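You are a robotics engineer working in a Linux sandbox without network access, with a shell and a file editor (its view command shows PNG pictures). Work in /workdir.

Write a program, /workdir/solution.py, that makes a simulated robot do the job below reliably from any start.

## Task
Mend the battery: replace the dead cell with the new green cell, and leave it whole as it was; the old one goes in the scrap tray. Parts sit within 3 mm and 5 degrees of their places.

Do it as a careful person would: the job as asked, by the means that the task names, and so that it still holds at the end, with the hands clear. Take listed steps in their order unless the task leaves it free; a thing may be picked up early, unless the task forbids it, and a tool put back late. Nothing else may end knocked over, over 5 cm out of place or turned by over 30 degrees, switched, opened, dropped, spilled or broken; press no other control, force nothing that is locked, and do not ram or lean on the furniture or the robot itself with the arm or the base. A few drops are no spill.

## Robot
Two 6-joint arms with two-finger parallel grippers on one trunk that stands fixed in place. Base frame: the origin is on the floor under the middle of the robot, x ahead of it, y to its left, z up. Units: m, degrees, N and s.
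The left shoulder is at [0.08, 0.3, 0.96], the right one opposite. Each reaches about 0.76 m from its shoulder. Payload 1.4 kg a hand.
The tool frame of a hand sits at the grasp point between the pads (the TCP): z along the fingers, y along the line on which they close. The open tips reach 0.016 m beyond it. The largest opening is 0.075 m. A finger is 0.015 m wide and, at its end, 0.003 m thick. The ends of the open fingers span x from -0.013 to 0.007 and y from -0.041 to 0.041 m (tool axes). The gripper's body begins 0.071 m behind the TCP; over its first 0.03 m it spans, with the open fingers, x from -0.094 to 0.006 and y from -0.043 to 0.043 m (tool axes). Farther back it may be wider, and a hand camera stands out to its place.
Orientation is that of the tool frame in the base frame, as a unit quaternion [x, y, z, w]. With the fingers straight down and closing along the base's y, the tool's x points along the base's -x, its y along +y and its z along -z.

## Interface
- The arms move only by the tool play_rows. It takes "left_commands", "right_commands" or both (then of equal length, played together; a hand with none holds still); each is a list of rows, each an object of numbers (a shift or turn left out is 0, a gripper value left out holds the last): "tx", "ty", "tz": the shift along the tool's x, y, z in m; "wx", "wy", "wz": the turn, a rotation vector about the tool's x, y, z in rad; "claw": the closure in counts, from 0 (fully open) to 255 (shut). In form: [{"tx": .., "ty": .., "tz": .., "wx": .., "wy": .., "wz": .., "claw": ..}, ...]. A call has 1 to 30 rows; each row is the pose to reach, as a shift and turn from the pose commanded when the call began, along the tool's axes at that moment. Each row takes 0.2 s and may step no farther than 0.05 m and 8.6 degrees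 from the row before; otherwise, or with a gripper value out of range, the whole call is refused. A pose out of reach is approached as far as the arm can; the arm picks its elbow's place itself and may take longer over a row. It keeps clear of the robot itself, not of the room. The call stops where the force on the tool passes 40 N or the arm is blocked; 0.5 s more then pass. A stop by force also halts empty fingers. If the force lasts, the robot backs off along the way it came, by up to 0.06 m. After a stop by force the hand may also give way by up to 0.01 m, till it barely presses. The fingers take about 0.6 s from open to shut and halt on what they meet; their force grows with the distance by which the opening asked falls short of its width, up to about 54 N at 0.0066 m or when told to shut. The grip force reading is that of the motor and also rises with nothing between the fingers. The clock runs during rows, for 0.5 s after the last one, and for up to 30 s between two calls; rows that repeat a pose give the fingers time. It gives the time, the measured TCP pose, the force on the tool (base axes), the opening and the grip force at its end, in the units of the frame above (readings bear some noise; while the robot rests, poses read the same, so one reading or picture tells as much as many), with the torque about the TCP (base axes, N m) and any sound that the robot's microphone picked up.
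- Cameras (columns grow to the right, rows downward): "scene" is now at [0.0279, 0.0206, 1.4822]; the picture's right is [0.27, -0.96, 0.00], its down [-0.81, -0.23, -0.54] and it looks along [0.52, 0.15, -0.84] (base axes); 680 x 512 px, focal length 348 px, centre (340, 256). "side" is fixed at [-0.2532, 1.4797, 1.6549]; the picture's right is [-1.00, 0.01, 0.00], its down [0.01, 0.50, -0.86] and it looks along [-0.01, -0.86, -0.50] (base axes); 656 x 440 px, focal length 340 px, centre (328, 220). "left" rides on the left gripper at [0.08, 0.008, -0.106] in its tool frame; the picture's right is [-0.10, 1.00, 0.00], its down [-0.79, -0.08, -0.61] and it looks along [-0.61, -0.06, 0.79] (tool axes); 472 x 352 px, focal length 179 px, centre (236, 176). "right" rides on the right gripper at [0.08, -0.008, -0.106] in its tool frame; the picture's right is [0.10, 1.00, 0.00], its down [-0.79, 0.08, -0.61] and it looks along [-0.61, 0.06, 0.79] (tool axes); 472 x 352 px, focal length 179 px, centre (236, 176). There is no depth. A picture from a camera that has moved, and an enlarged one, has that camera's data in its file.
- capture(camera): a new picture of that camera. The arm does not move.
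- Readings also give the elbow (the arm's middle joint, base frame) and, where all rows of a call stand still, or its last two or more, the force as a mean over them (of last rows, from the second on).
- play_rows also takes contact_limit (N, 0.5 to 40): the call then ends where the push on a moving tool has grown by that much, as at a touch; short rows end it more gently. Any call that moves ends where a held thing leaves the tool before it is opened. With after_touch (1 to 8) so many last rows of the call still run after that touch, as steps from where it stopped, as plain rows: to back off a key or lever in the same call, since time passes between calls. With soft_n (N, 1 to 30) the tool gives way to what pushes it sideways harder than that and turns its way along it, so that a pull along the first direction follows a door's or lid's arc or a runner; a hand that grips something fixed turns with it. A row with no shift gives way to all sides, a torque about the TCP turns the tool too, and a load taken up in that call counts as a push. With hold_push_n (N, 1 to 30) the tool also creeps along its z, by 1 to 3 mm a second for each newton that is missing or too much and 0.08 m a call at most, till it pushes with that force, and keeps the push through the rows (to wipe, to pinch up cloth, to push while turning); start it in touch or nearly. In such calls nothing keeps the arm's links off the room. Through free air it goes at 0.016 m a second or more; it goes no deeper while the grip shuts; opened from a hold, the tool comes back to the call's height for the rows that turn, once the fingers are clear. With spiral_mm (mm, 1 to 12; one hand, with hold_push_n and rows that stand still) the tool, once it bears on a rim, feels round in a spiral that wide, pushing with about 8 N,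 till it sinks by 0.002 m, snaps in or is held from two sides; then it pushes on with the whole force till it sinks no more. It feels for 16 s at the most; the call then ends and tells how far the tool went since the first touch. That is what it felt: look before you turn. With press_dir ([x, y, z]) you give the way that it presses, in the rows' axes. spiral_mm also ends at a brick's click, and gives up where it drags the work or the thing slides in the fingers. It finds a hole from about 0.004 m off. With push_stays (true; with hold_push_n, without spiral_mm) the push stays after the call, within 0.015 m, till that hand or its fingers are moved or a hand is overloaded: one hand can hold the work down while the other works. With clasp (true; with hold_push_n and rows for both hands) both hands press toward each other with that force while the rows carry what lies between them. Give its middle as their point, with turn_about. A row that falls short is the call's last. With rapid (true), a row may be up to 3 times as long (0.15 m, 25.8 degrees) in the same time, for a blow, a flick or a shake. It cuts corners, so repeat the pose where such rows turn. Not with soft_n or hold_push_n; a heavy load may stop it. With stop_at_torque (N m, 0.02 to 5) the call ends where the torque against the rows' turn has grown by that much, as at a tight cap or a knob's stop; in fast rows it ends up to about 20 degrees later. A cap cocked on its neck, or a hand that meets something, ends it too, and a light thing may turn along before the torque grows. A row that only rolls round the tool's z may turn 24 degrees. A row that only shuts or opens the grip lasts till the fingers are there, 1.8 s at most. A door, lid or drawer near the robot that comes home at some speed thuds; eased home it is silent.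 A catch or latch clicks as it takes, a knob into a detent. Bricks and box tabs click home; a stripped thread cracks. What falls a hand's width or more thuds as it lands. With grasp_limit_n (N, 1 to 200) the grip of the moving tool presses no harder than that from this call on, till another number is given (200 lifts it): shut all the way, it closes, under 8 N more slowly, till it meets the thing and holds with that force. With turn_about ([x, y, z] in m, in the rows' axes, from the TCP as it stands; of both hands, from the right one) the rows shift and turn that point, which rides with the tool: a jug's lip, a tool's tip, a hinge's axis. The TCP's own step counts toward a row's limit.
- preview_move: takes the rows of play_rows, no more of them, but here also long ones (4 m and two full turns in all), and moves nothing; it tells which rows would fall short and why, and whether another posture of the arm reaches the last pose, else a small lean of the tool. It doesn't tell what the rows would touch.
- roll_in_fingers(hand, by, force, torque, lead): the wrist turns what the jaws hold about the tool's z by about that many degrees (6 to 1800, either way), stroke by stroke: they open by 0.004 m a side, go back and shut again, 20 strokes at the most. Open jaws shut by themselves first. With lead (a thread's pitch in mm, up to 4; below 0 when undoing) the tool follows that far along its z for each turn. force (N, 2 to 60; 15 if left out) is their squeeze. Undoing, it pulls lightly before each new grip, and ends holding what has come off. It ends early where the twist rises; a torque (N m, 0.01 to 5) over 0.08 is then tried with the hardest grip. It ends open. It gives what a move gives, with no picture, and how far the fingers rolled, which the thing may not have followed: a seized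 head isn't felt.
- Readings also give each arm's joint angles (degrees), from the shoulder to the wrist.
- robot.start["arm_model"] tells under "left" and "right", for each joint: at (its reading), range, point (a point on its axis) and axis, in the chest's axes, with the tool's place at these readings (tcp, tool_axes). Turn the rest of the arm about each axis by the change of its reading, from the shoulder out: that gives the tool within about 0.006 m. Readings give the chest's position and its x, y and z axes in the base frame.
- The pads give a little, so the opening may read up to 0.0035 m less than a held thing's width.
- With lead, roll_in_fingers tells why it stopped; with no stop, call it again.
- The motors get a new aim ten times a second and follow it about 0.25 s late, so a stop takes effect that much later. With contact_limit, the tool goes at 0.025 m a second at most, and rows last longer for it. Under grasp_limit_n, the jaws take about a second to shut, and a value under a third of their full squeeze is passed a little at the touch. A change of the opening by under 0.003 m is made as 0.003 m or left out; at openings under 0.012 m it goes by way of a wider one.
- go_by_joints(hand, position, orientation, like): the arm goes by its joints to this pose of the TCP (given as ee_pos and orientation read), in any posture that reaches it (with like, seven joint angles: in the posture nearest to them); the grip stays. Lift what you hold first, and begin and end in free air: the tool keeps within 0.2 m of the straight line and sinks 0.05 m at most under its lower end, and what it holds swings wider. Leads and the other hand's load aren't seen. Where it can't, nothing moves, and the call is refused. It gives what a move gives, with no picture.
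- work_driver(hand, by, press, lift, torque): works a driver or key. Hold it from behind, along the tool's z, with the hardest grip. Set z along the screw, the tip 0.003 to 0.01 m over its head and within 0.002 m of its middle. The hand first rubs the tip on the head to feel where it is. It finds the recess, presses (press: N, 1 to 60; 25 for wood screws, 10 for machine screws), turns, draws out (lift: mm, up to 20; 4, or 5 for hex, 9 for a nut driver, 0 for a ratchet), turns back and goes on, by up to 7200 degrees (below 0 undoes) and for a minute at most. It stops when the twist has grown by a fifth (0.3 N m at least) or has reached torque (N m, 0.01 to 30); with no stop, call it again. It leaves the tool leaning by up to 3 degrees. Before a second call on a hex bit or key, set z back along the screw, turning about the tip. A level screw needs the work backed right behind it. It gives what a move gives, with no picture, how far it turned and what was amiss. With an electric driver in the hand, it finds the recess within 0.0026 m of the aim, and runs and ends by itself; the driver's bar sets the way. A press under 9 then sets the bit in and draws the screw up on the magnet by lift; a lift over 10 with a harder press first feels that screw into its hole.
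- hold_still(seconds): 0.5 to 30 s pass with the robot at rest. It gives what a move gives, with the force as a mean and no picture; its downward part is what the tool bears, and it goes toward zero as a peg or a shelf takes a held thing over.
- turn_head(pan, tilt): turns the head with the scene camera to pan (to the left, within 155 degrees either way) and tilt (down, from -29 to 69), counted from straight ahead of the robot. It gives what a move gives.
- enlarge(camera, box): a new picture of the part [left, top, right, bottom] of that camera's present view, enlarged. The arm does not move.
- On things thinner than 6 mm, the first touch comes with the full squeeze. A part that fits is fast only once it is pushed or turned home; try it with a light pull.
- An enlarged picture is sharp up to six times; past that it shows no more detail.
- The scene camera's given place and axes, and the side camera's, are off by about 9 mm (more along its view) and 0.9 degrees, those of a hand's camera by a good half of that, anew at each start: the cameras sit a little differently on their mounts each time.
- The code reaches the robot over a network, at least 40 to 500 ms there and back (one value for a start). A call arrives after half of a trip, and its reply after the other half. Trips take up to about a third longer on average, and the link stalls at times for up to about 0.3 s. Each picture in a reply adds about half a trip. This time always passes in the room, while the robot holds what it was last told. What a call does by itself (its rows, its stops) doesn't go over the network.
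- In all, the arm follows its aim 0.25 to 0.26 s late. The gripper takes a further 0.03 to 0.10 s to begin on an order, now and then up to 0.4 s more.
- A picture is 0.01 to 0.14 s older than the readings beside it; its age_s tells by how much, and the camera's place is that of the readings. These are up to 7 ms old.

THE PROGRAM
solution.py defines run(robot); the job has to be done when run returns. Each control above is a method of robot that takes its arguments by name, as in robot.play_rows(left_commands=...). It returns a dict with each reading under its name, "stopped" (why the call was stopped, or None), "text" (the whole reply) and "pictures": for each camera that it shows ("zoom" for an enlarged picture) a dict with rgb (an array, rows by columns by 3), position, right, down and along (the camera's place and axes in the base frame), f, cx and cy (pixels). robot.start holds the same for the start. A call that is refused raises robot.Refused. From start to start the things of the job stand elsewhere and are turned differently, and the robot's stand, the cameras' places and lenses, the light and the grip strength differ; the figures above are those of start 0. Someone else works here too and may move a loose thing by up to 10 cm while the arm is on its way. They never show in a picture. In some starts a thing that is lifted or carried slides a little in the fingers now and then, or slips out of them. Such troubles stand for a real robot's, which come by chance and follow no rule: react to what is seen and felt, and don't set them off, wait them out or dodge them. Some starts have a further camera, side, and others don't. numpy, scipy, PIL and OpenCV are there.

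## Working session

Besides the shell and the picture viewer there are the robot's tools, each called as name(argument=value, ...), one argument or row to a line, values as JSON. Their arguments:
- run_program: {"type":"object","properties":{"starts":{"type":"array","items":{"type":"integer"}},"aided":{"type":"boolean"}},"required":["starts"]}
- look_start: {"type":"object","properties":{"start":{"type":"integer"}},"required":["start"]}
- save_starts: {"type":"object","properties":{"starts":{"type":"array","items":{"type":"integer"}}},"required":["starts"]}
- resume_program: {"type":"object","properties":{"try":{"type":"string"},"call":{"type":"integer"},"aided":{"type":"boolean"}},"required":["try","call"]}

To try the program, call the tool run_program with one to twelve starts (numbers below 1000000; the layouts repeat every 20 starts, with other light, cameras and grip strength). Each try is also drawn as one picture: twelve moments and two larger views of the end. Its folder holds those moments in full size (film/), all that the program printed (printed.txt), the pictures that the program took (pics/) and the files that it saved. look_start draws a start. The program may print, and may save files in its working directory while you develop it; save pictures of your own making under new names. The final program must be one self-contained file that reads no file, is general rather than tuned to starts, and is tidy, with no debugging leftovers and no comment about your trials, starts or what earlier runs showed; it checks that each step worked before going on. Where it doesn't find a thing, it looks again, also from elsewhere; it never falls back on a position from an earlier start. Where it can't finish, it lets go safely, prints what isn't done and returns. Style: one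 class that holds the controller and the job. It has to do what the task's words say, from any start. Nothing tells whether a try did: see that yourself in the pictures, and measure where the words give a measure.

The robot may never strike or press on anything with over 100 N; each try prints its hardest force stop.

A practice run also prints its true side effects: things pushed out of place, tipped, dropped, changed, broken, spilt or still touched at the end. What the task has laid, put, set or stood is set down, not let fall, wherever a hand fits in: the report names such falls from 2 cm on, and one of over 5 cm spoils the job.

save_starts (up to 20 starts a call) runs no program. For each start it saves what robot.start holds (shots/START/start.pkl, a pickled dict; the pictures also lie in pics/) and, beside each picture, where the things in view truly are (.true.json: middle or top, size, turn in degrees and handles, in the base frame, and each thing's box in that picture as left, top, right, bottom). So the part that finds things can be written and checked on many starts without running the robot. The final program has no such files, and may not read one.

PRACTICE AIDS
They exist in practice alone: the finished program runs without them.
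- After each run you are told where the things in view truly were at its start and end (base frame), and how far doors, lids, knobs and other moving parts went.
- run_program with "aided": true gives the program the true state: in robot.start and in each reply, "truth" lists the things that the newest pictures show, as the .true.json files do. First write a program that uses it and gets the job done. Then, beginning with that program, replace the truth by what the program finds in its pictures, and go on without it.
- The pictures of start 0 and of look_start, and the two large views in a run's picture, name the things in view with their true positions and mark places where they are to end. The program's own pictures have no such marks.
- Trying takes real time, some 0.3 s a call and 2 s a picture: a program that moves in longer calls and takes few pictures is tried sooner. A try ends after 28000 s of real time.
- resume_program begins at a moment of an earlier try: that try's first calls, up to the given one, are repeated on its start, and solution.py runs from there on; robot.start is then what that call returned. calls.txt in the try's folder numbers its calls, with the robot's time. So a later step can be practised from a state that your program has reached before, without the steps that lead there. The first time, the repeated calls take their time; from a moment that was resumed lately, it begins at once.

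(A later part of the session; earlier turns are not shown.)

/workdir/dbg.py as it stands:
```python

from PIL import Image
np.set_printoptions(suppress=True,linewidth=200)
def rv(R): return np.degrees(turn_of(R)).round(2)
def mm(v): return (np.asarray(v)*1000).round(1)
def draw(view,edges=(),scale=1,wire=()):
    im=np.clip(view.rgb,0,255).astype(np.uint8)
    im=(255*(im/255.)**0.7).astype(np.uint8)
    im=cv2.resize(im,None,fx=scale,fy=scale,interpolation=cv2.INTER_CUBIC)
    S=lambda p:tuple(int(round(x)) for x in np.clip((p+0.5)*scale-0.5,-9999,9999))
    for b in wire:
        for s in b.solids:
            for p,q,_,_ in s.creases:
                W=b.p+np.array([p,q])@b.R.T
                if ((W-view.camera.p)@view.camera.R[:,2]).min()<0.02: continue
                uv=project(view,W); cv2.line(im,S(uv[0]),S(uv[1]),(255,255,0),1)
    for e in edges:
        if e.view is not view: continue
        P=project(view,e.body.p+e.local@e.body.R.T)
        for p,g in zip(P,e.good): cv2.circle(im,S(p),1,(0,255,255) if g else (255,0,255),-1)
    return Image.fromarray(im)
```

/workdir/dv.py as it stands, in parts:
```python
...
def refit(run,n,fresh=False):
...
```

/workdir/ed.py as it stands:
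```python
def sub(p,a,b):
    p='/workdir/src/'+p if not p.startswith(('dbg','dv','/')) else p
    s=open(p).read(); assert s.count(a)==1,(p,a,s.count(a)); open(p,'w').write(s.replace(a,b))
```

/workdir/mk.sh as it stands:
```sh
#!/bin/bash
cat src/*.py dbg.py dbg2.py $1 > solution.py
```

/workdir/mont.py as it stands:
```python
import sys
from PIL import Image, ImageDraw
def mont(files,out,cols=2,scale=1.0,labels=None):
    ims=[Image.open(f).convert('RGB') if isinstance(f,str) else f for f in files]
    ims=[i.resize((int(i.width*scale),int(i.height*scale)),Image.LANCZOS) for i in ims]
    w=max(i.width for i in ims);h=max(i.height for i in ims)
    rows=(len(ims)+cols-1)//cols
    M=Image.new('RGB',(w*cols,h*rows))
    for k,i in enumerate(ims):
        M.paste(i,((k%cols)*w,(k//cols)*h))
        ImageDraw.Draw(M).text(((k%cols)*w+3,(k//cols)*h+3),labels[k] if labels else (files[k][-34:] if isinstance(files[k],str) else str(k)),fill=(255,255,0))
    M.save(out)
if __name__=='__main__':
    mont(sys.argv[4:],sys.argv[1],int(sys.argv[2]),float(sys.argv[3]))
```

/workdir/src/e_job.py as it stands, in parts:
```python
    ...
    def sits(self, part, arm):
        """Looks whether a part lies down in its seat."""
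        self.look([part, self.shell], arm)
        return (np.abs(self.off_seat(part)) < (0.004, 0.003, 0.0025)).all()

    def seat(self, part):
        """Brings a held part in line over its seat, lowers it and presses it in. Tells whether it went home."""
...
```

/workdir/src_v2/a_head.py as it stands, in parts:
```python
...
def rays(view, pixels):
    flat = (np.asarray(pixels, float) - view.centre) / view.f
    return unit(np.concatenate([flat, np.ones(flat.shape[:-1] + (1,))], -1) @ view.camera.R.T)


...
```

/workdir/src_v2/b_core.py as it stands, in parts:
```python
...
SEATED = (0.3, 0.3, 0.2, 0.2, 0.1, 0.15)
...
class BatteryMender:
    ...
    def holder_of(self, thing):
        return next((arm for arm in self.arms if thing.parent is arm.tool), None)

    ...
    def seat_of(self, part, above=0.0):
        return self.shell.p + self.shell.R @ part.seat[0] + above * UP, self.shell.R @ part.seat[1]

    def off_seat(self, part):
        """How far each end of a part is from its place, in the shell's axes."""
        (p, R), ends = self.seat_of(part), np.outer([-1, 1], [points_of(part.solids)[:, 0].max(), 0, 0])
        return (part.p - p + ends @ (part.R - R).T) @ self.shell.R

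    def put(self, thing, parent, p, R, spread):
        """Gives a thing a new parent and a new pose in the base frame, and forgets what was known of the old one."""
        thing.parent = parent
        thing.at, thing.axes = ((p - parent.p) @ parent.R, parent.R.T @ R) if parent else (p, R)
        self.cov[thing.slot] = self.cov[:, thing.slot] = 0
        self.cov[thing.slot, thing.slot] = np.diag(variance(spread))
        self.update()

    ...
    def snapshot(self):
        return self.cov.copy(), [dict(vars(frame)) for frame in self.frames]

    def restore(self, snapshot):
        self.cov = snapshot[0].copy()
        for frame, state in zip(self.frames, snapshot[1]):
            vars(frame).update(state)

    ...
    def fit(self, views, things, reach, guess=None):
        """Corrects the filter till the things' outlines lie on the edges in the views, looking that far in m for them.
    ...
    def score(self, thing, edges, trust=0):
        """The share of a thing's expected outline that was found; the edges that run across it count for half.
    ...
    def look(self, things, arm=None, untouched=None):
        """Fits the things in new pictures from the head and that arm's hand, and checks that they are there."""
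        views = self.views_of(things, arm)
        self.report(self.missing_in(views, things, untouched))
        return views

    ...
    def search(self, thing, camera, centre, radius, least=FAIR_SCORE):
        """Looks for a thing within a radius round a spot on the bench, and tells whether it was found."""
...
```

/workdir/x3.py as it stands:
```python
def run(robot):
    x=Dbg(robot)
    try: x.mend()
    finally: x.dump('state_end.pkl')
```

```bash
cd /workdir && awk '/put_in clamp strip/{f=1} f' runs/026_start44/log.txt | cut -c1-190 | head -110 | tail -80
```

```text
[256 258.3]   fit94 r12 clamp strip:0.92(119/131,13/13) battery:0.75(361/470,129/193)
[256 258.3]      in hand clamp strip [-1.3  1.1 -0.4] [ 2.62 -0.39  0.06]
[256 258.3]      off seat clamp strip [[-0.8, 1.3, 6.9], [-0.8, 1.4, 7.6]]
[257 259.8]        play left 1 [] p [506.8 293.5 793.3] F [-2.6, -0.4, -0.4] w 0.0127
[260 259.8]   fit95 r4 clamp strip:0.88(112/127,13/14) battery:0.76(340/442,133/194)
[260 259.8]   fit96 r12 clamp strip:0.90(114/131,14/14) battery:0.76(337/433,131/191)
[260 259.8]      in hand clamp strip [-0.2  1.2 -0.4] [ 3.03 -0.65  0.14]
[260 259.8]      off seat clamp strip [[-1.0, 0.9, 8.2], [-1.0, 0.3, 8.7]]
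[261 261.3]        play left 1 [] p [507.1 292.9 792. ] F [-2.9, -0.9, 1.4] w 0.0127
[264 261.3]   fit97 r4 clamp strip:0.93(123/133,13/13) battery:0.76(363/464,129/192)
[264 261.3]   fit98 r12 clamp strip:0.93(122/132,14/14) battery:0.76(361/462,130/189)
[264 261.3]      in hand clamp strip [ 0.9  1.4 -0.3] [ 3.53 -0.56  0.2 ]
[264 261.3]      off seat clamp strip [[-1.5, 0.3, 7.2], [-1.5, 1.0, 7.2]]
[265 263.0]        play left 1 [] p [506.4 292.2 793.2] F [-2.0, 0.8, 0.4] w 0.0127
[268 263.0]   fit99 r4 clamp strip:0.94(135/143,13/13) battery:0.78(379/478,139/196)
[268 263.0]   fit100 r12 clamp strip:0.95(137/143,13/13) battery:0.77(373/474,138/194)
[268 263.0]      in hand clamp strip [ 0.8  1.6 -0.5] [ 4.19 -0.27  0.2 ]
[268 263.0]      off seat clamp strip [[-0.7, -0.1, 9.0], [-0.7, 0.2, 7.8]]
[269 265.0]        play left 3 [] p [507.3 292.  790. ] F [1.3, 0.6, 2.9] w 0.0127
[270 266.1]        play left 3 [] p [507.2 291.3 788. ] F [2.0, 1.2, 9.5] w 0.0127
[271 266.1]    !! None snap
[271 267.5]        play left 4 [] p [505.3 291.5 784. ] F [0.8, 1.7, 14.7] w 0.0127
[272 268.5]        play left 2 [] p [501.9 291.8 777.1] F [-0.9, -0.1, 0.0] w 0.0317
[273 270.3]        play left 6 [] p [500.8 291.  828.3] F [3.3, 0.4, -0.5] w 0.0317
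[276 270.3]   fit101 r4 clamp strip:0.74(115/172,11/13) battery:0.73(534/694,118/178)
[276 270.3]   fit102 r12 clamp strip:0.67(105/182,11/14) battery:0.74(507/684,128/178)
[276 270.3]      off seat clamp strip [[-0.0, -0.8, 0.8], [-0.0, -1.7, 3.3]]
[276 270.3] FAIL in put_in the clamp strip does not sit in its place
[276 270.3] RECOVER
[276 270.3]    state [('battery', [508.4, 288.7, 740.1], -94.9), ('cover', [448.0, 414.5, 740.0], -89.5), ('dead cell', [498.4, 29.7, 752.4], -74.7), ('scrap tray', [497.7, 30.3, 739.9], -71
[276 270.3] put_in clamp strip
[276 270.3] clasp clamp strip
[277 272.0]        play left 2 [] p [501.5 291.1 828.8] F [-0.8, -0.7, -0.7] w 0.0317
[278 273.2]        play left 2 [] p [502.  294.  847.3] F [2.5, 0.4, 0.0] w 0.0317
[281 273.2]   fit103 r4 battery:0.71(537/702,110/181)
[281 273.2]   fit104 r12 battery:0.71(520/687,113/182)
[282 274.9]        play left 2 [] p [505.1 293.  812.1] F [-1.8, -0.4, 0.8] w 0.0317
[283 275.7]        play left 1 [] p [501.6 292.9 807.7] F [2.2, -0.4, -0.6] w 0.0317
[286 275.7]   fit105 r4 battery:0.71(482/648,114/180)
[286 275.7]   fit106 r12 battery:0.70(465/640,116/182)
[287 277.6]        play left 3 [] p [505.1 292.6 789.4] F [-0.2, -0.1, 1.4] w 0.0317
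[288 278.4]        play left 1 [] p [501.8 293.5 785.9] F [0.6, -0.1, 0.2] w 0.0317
[289 279.6]        play left 2 [] p [502.7 293.2 785.5] F [0.6, 0.6, 1.2] w 0.0127
[290 281.8]        play left 8 ['hold_push_n', 'press_dir'] p [500.1 292.8 779.4] F [-3.1, 1.3, 28.5] w 0.0127
[291 282.9]        play left 2 [] p [499.1 292.7 766.7] F [0.5, -0.6, 5.9] w 0.0317
[292 284.7]        play left 6 [] p [500.2 292.7 815.9] F [0.1, 0.7, -0.3] w 0.0317
[295 284.7]   fit107 r4 clamp strip:0.75(111/160,11/13) battery:0.67(492/668,100/178)
[295 284.7]   fit108 r12 clamp strip:0.72(104/162,11/13) battery:0.67(475/659,103/180)
[295 284.7]      off seat clamp strip [[0.0, -0.9, 0.9], [0.0, -1.9, 3.4]]
[295 284.7] FAIL in put_in the clamp strip does not sit in its place
[295 284.7] RECOVER
[295 284.7]    state [('battery', [507.4, 288.9, 740.1], -94.9), ('cover', [447.9, 414.5, 740.0], -89.5), ('dead cell', [498.4, 29.7, 752.4], -74.7), ('scrap tray', [497.7, 30.3, 739.9], -71
[295 284.7] put_in clamp strip
[295 284.7] clasp clamp strip
[296 286.5]        play left 2 [] p [500.4 292.6 816.4] F [0.3, -0.3, -0.2] w 0.0317
[297 287.7]        play left 2 [] p [502.1 293.2 846.6] F [0.3, -0.8, -0.4] w 0.0317
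[300 287.7]   fit109 r4 battery:0.75(544/685,120/180)
[300 287.7]   fit110 r12 battery:0.75(531/682,123/180)
[301 289.5]        play left 2 [] p [503.2 294.1 813.4] F [-0.2, -0.1, 0.3] w 0.0317
[302 290.3]        play left 1 [] p [500.7 293.1 806.7] F [1.3, 0.1, -0.8] w 0.0317
[305 290.3]   fit111 r4 battery:0.74(505/658,122/180)
[305 290.3]   fit112 r12 battery:0.72(478/645,121/180)
[306 292.3]        play left 3 [] p [503.  294.3 788.7] F [-0.2, 0.0, 0.3] w 0.0317
[307 293.1]        play left 1 [] p [501.1 292.9 786.5] F [1.4, 0.5, 0.8] w 0.0317
[308 294.2]        play left 2 [] p [501.6 293.  786.4] F [0.0, -0.7, 0.7] w 0.0127
[309 296.4]        play left 8 ['hold_push_n', 'press_dir'] p [498.7 292.3 780.1] F [-3.6, 3.0, 28.8] w 0.0127
[310 297.6]        play left 2 [] p [500.6 292.8 767.5] F [-3.0, -0.1, 3.7] w 0.0317
[311 299.4]        play left 6 [] p [501.  292.5 817.8] F [0.3, -0.6, -1.2] w 0.0317
[314 299.4]   fit113 r4 clamp strip:0.73(102/153,10/12) battery:0.73(493/652,117/177)
[314 299.4]   fit114 r12 clamp strip:0.71(97/155,10/12) battery:0.72(487/651,117/176)
[314 299.4]      off seat clamp strip [[0.0, -0.8, 0.9], [0.0, -1.9, 3.4]]
[314 299.4] FAIL in put_in the clamp strip does not sit in its place
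[314 299.4] RECOVER
[314 299.4]    state [('battery', [506.3, 288.9, 740.1], -95.2), ('cover', [448.0, 414.5, 740.0], -89.5), ('dead cell', [498.4, 29.7, 752.4], -74.7), ('scrap tray', [497.7, 30.2, 739.9], -71
[314 299.4] put_in clamp strip
[314 299.4] clasp clamp strip
[315 301.1]        play left 2 [] p [501.  292.4 818.3] F [1.0, 0.9, -0.7] w 0.0317
[316 302.3]        play left 2 [] p [499.5 293.8 846. ] F [-1.9, -0.5, -0.9] w 0.0317
[319 302.3]   fit115 r4 battery:0.72(509/671,114/175)
[319 302.3]   fit116 r12 battery:0.72(505/675,115/175)
```

```bash
cd /workdir && python3 mont.py tmp_m.png 2 1.5 runs/026_start44/fit101_0.jpg runs/026_start44/fit101_1.jpg runs/026_start44/fit099_0.jpg runs/026_start44/fit099_1.jpg;  python3 mont.py tmp_m2.png 3 1 runs/026_start54/fit013_0.jpg runs/026_start54/fit013_1.jpg runs/026_start54/fit015_0.jpg runs/026_start54/fit015_1.jpg runs/026_start54/fit025_0.jpg runs/026_start54/fit029_0.jpg
```

```text
(no output)
```

View /workdir/tmp_m.png

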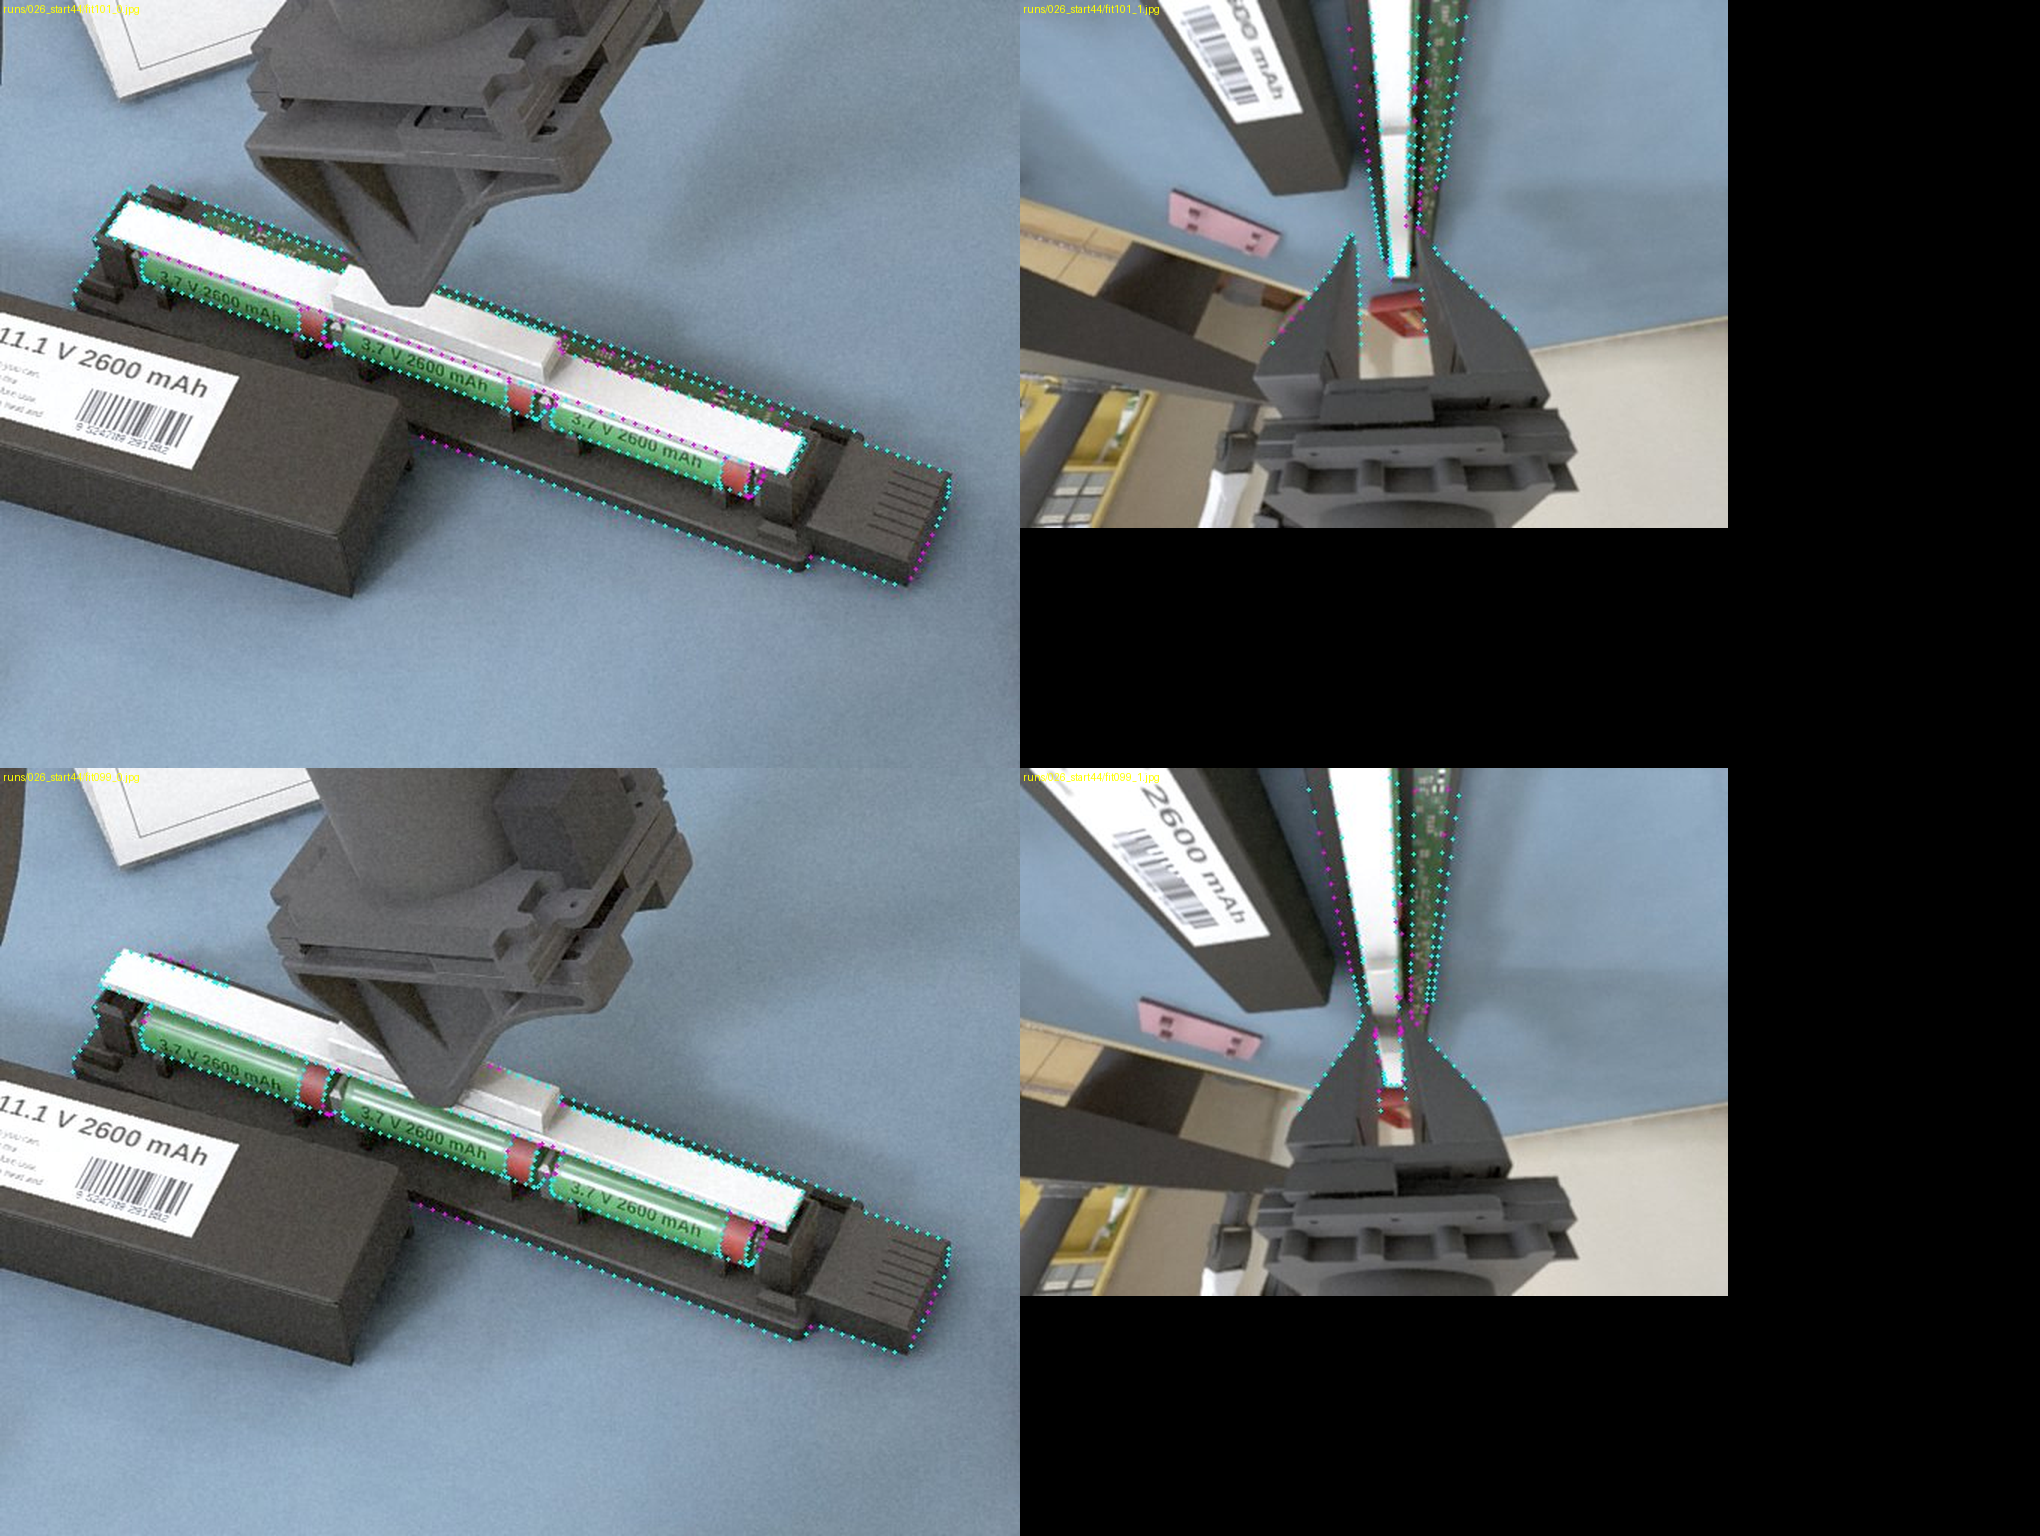

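View /workdir/tmp_m2.png

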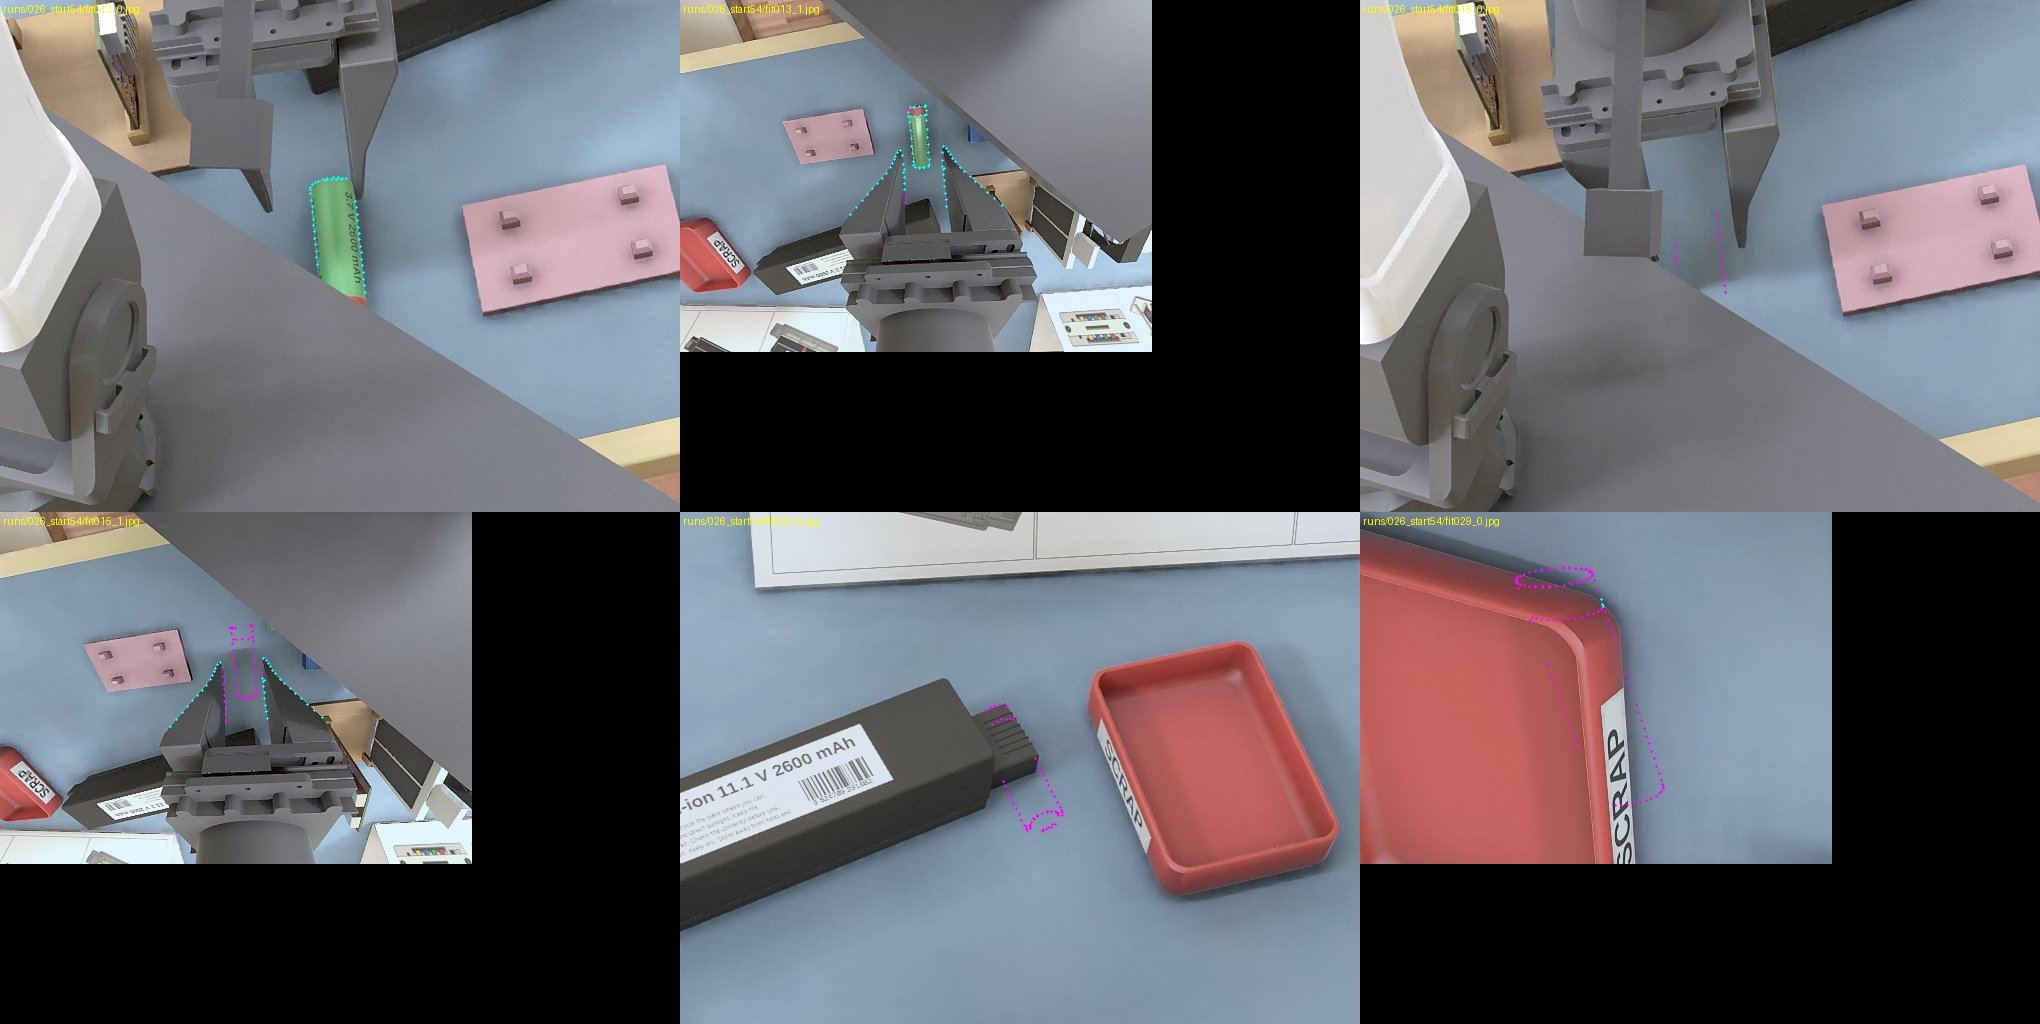

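```bash
cd /workdir && ls runs/026_start54/pics | head -12; ls runs/026_start54/film; ls shots/14/pics shots/0/pics; cat > t35.py <<'E'
from dv import *
m,views,things,reach,guess=refit('runs/026_start54',15)
v=views[1]
w=rays(v,[[272,115]])[0]; print(v.camera.p, v.camera.p+w*(0.749-v.camera.p[2])/w[2])
print(np.degrees(m.left.chain.limits))
Image.fromarray(np.clip(v.rgb,0,255).astype(np.uint8)[60:200,180:380]).resize((800,560),Image.BICUBIC).save('tmp_a.png')
E
python3 t35.py; python3 mont.py tmp_m.png 2 1.2 tmp_a.png runs/026_start54/fit037_0.jpg $(ls shots/14/pics/*side.png) start0/pics/000_side.png
```

```text
000_left.json
000_left.png
000_right.json
000_right.png
000_scene.json
000_scene.png
000_side.json
000_side.png
008_zoom.json
008_zoom.png
009_zoom.json
009_zoom.png
00_0s.png
01_18s.png
02_34s.png
03_56s.png
04_73s.png
05_91s.png
06_102s.png
07_120s.png
08_143s.png
09_171s.png
10_193s.png
11_219s.png
shots/0/pics:
000_left.json
000_left.png
000_left.true.json
000_right.json
000_right.png
000_right.true.json
000_scene.json
000_scene.png
000_scene.true.json
000_side.json
000_side.png
000_side.true.json

shots/14/pics:
000_left.json
000_left.png
000_left.true.json
000_right.json
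000_right.png
000_right.true.json
000_scene.json
000_scene.png
000_scene.true.json
000_side.json
000_side.png
000_side.true.json
[0.17036963 0.27602635 0.9085648 ] [0.1705415 0.3079545 0.749    ]
[[-148.  -88.   28.  -88.    2. -118.]
 [ 173.  118.  175.   88.  178.  118.]]
```

View /workdir/tmp_m.png

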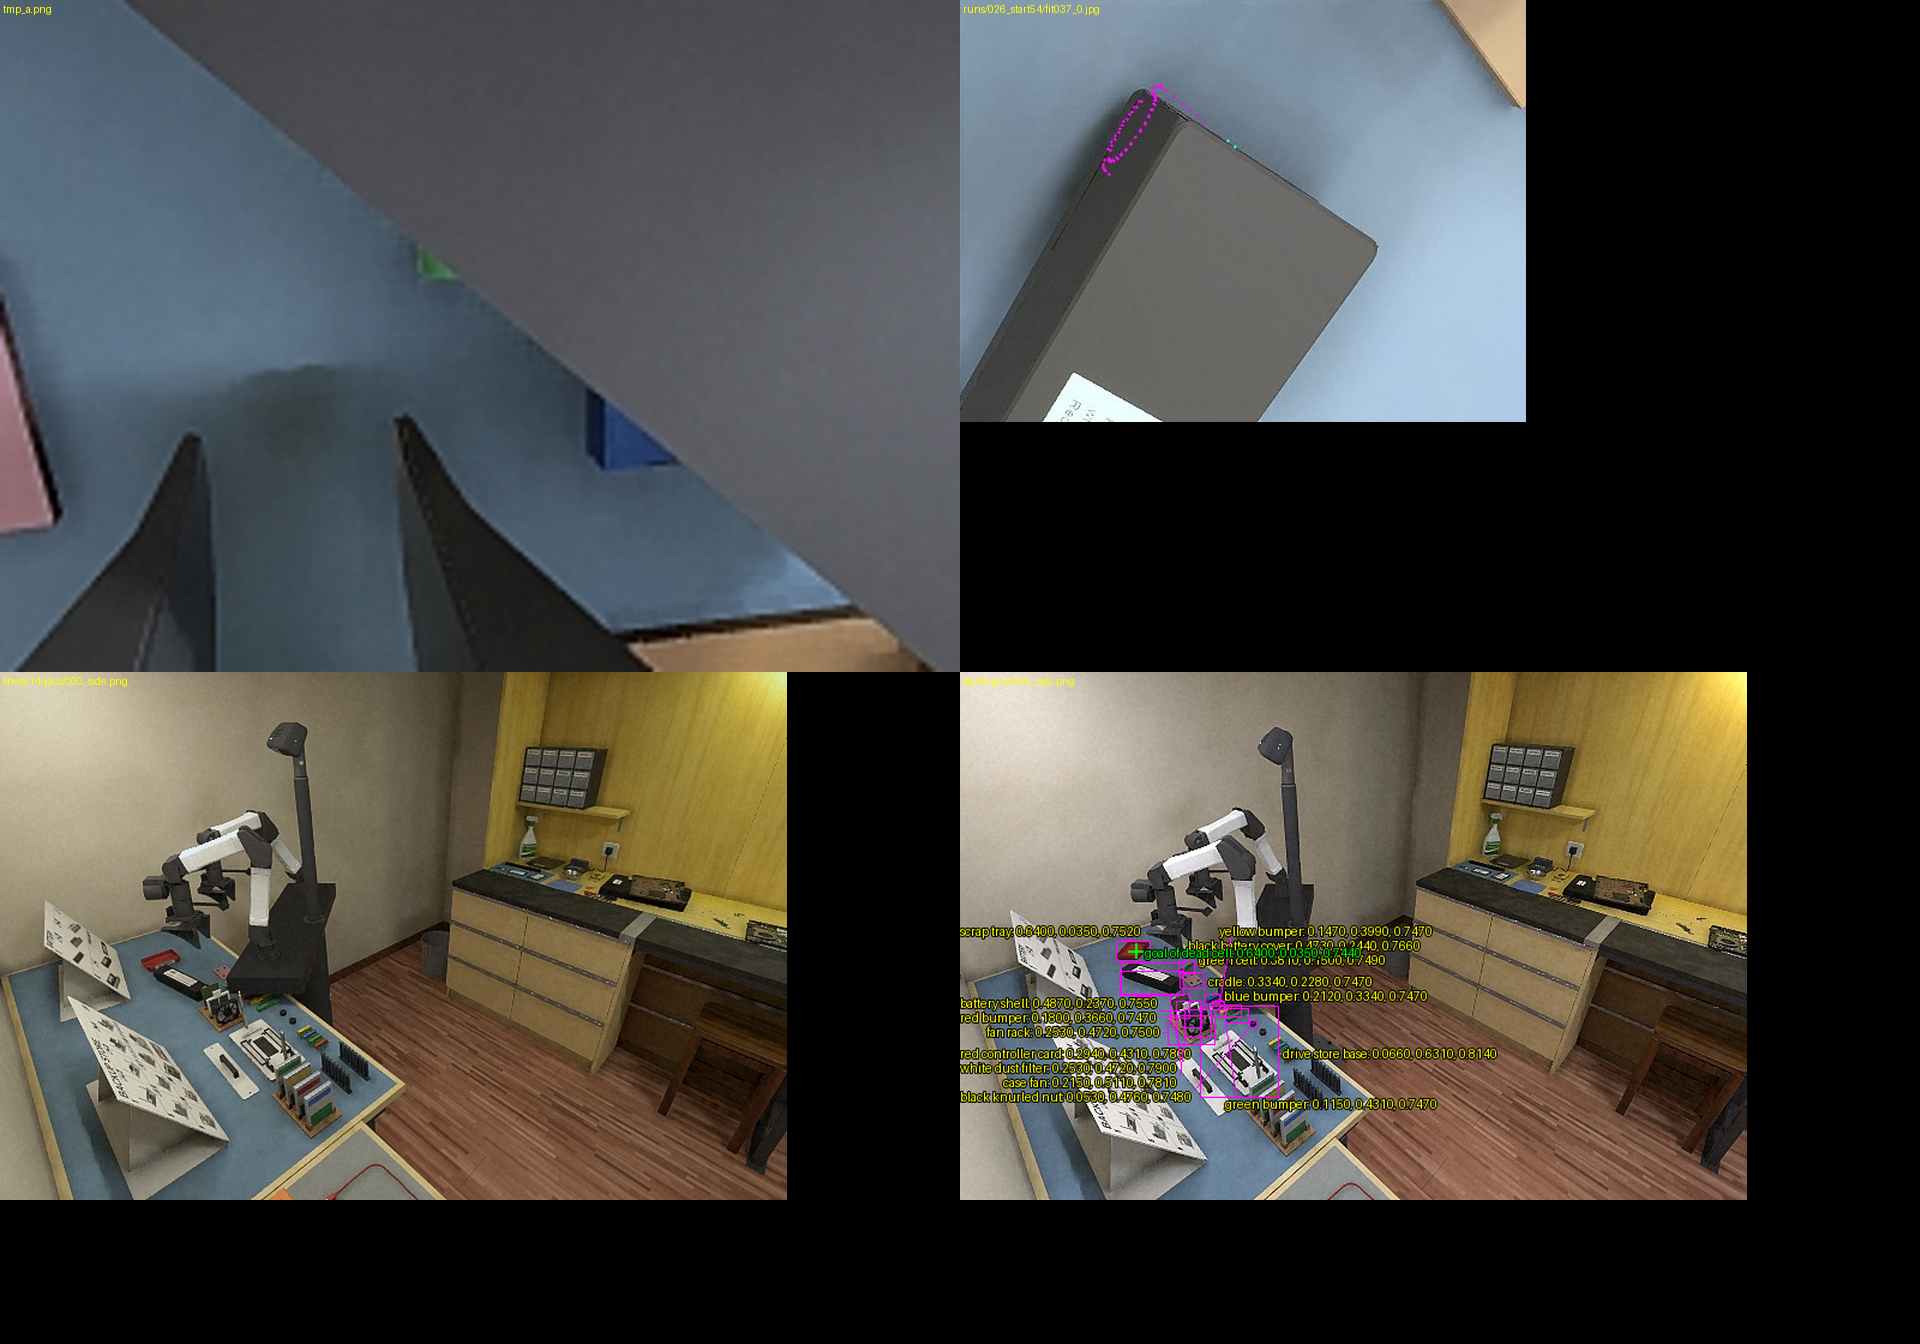

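```bash
cd /workdir && cat > t36.py <<'E'
from dv import *
import re
def cases(run):
    L=open(run+'/log.txt').read().split('\n'); out=[]
    for i,l in enumerate(L):
        if 'off seat' in l:
            js=[j for j in range(i-1,max(i-5,0),-1) if re.search(r'fit\d+ r4',L[j])]
            if js: out.append((int(re.search(r'fit(\d+)',L[js[0]]).group(1)),l.split('off seat ')[1]))
    return out
for run in sys.argv[1:]:
    for n,txt in cases(run):
        off=np.array(json.loads(txt[txt.index('[['):]))
        if off[:,2].mean()>9: continue
        m,views,things,reach,guess=refit(run,n)
        part=[t for t in things if t is not m.shell][0]
        if part.parent is m.shell and np.sqrt(m.cov[part.slot,part.slot][0,0])<0.001: continue
        held=bool(m.holder_of(part))
        if held and off[:,2].mean()>6.5: continue
        b=m.snapshot()
        free=m.score(part,m.fit(views,[part,m.shell],0.004)); m.restore(b)
        m.put(part,m.shell,*m.seat_of(part),SEATED)
        seated=m.score(part,m.fit(views,[part,m.shell],0.004))
        print(run[-7:],n,txt,'held' if held else '','free %.2f seated %.2f'%(free,seated),flush=True)
E
python3 t36.py runs/026_start{44,51,48,57,41,49,55} 2>&1 | cut -c1-150
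```

```text
start44 79 new cell [[-0.7, -1.0, 0.9], [-0.7, -0.5, -0.4]] held free 0.84 seated 0.86
start44 81 new cell [[-0.4, -0.3, 0.3], [-0.4, 0.0, 0.2]]  free 0.87 seated 0.87
start44 101 clamp strip [[-0.0, -0.8, 0.8], [-0.0, -1.7, 3.3]]  free 0.72 seated 0.73
start51 85 new cell [[-0.3, -0.6, 0.1], [-0.3, -0.7, -0.2]] held free 0.89 seated 0.95
start51 87 new cell [[-0.4, -1.1, 0.1], [-0.4, -0.9, 0.0]]  free 0.88 seated 0.84
start51 101 clamp strip [[-0.1, -0.4, 0.5], [-0.1, -1.4, 1.5]]  free 0.80 seated 0.85
start51 113 cover [[-0.2, 0.2, -0.6], [-0.2, -0.2, -0.4]]  free 0.89 seated 0.88
start48 84 new cell [[0.3, 0.1, 0.4], [0.3, 0.1, -0.6]] held free 0.72 seated 0.60
start48 86 new cell [[0.3, -0.5, -0.3], [0.3, -0.4, 0.1]]  free 0.73 seated 0.73
start48 102 clamp strip [[-0.0, -0.3, 0.8], [-0.0, -1.6, 2.3]]  free 0.90 seated 0.88
start48 114 cover [[-0.5, -0.2, -0.0], [-0.5, 0.2, -0.6]]  free 0.88 seated 0.88
start57 76 new cell [[0.1, -0.5, 0.1], [0.1, -0.7, -0.2]] held free 0.65 seated 0.66
start57 78 new cell [[-0.0, -0.3, -0.1], [-0.0, -0.3, 0.2]]  free 0.71 seated 0.71
start57 90 clamp strip [[-1.2, -1.1, 5.9], [-1.2, -0.8, 5.6]] held free 0.88 seated 0.47
start57 100 clamp strip [[-0.3, -0.9, 0.0], [-0.3, 0.2, -0.3]]  free 0.91 seated 0.94
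start57 116 cover [[-0.3, 0.1, -0.5], [-0.3, -0.4, 0.1]]  free 0.91 seated 0.91
start41 72 new cell [[0.1, -0.3, 0.3], [0.1, 0.1, -0.8]] held free 0.83 seated 0.82
start41 74 new cell [[0.0, -0.3, -0.2], [0.0, -0.7, -0.7]]  free 0.70 seated 0.69
start41 90 clamp strip [[-0.2, -0.3, 0.1], [-0.2, -0.9, 0.8]]  free 0.90 seated 0.92
start41 102 cover [[-0.8, -0.4, 7.1], [-0.8, -1.8, 5.6]] held free 0.84 seated 0.48
start41 106 cover [[-0.4, -0.2, 0.1], [-0.4, 0.1, -0.6]]  free 0.84 seated 0.84
start49 83 new cell [[-0.0, -0.5, -0.2], [-0.0, -0.2, -0.9]] held free 0.63 seated 0.74
start49 85 new cell [[0.1, -0.8, -0.1], [0.1, -0.7, 0.0]]  free 0.79 seated 0.80
start49 99 clamp strip [[-0.2, -0.5, 0.2], [-0.2, -0.8, 1.5]]  free 0.91 seated 0.92
start49 119 cover [[-0.5, 0.2, -0.6], [-0.5, 0.2, -0.7]]  free 0.95 seated 0.95
start55 84 new cell [[-0.0, -0.1, 0.2], [-0.0, -0.2, -0.3]] held free 0.81 seated 0.80
start55 86 new cell [[0.1, -0.1, 0.3], [0.1, -0.3, 0.5]]  free 0.78 seated 0.78
start55 102 clamp strip [[0.1, -0.8, 0.9], [0.1, -0.7, 1.1]]  free 0.86 seated 0.90
start55 114 cover [[1.2, -1.7, 5.6], [1.2, -1.2, 5.1]] held free 0.93 seated 0.57
start55 118 cover [[-0.5, -0.4, 0.1], [-0.5, -0.1, -0.0]]  free 0.92 seated 0.93
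```

```bash
cd /workdir && cat > e1.py <<'E'
from ed import sub
sub('e_job.py','''        """Looks whether a part lies down in its seat."""
        self.look([part, self.shell], arm)
        return (np.abs(self.off_seat(part)) < (0.004, 0.003, 0.0025)).all()
''','''        """Looks whether a part lies down in its seat: it is measured to, or the pictures suit that just as well."""
        views, before = self.look([part, self.shell], arm), self.snapshot()
        if (np.abs(self.off_seat(part)) < (0.004, 0.003, 0.0025)).all():
            return True
        free = self.score(part, self.fit(views, [part, self.shell], 0.004))
        self.restore(before)
        self.put(part, self.shell, *self.seat_of(part), SEATED)
        seated = self.score(part, self.fit(views, [self.shell], 0.004))
        self.restore(before)
        return seated > free - 0.05
''')
E
python3 e1.py; ./mk.sh x3.py; rm -rf runs/00* runs/01[0-9]*; ls runs | wc -l
```

```text
40
```

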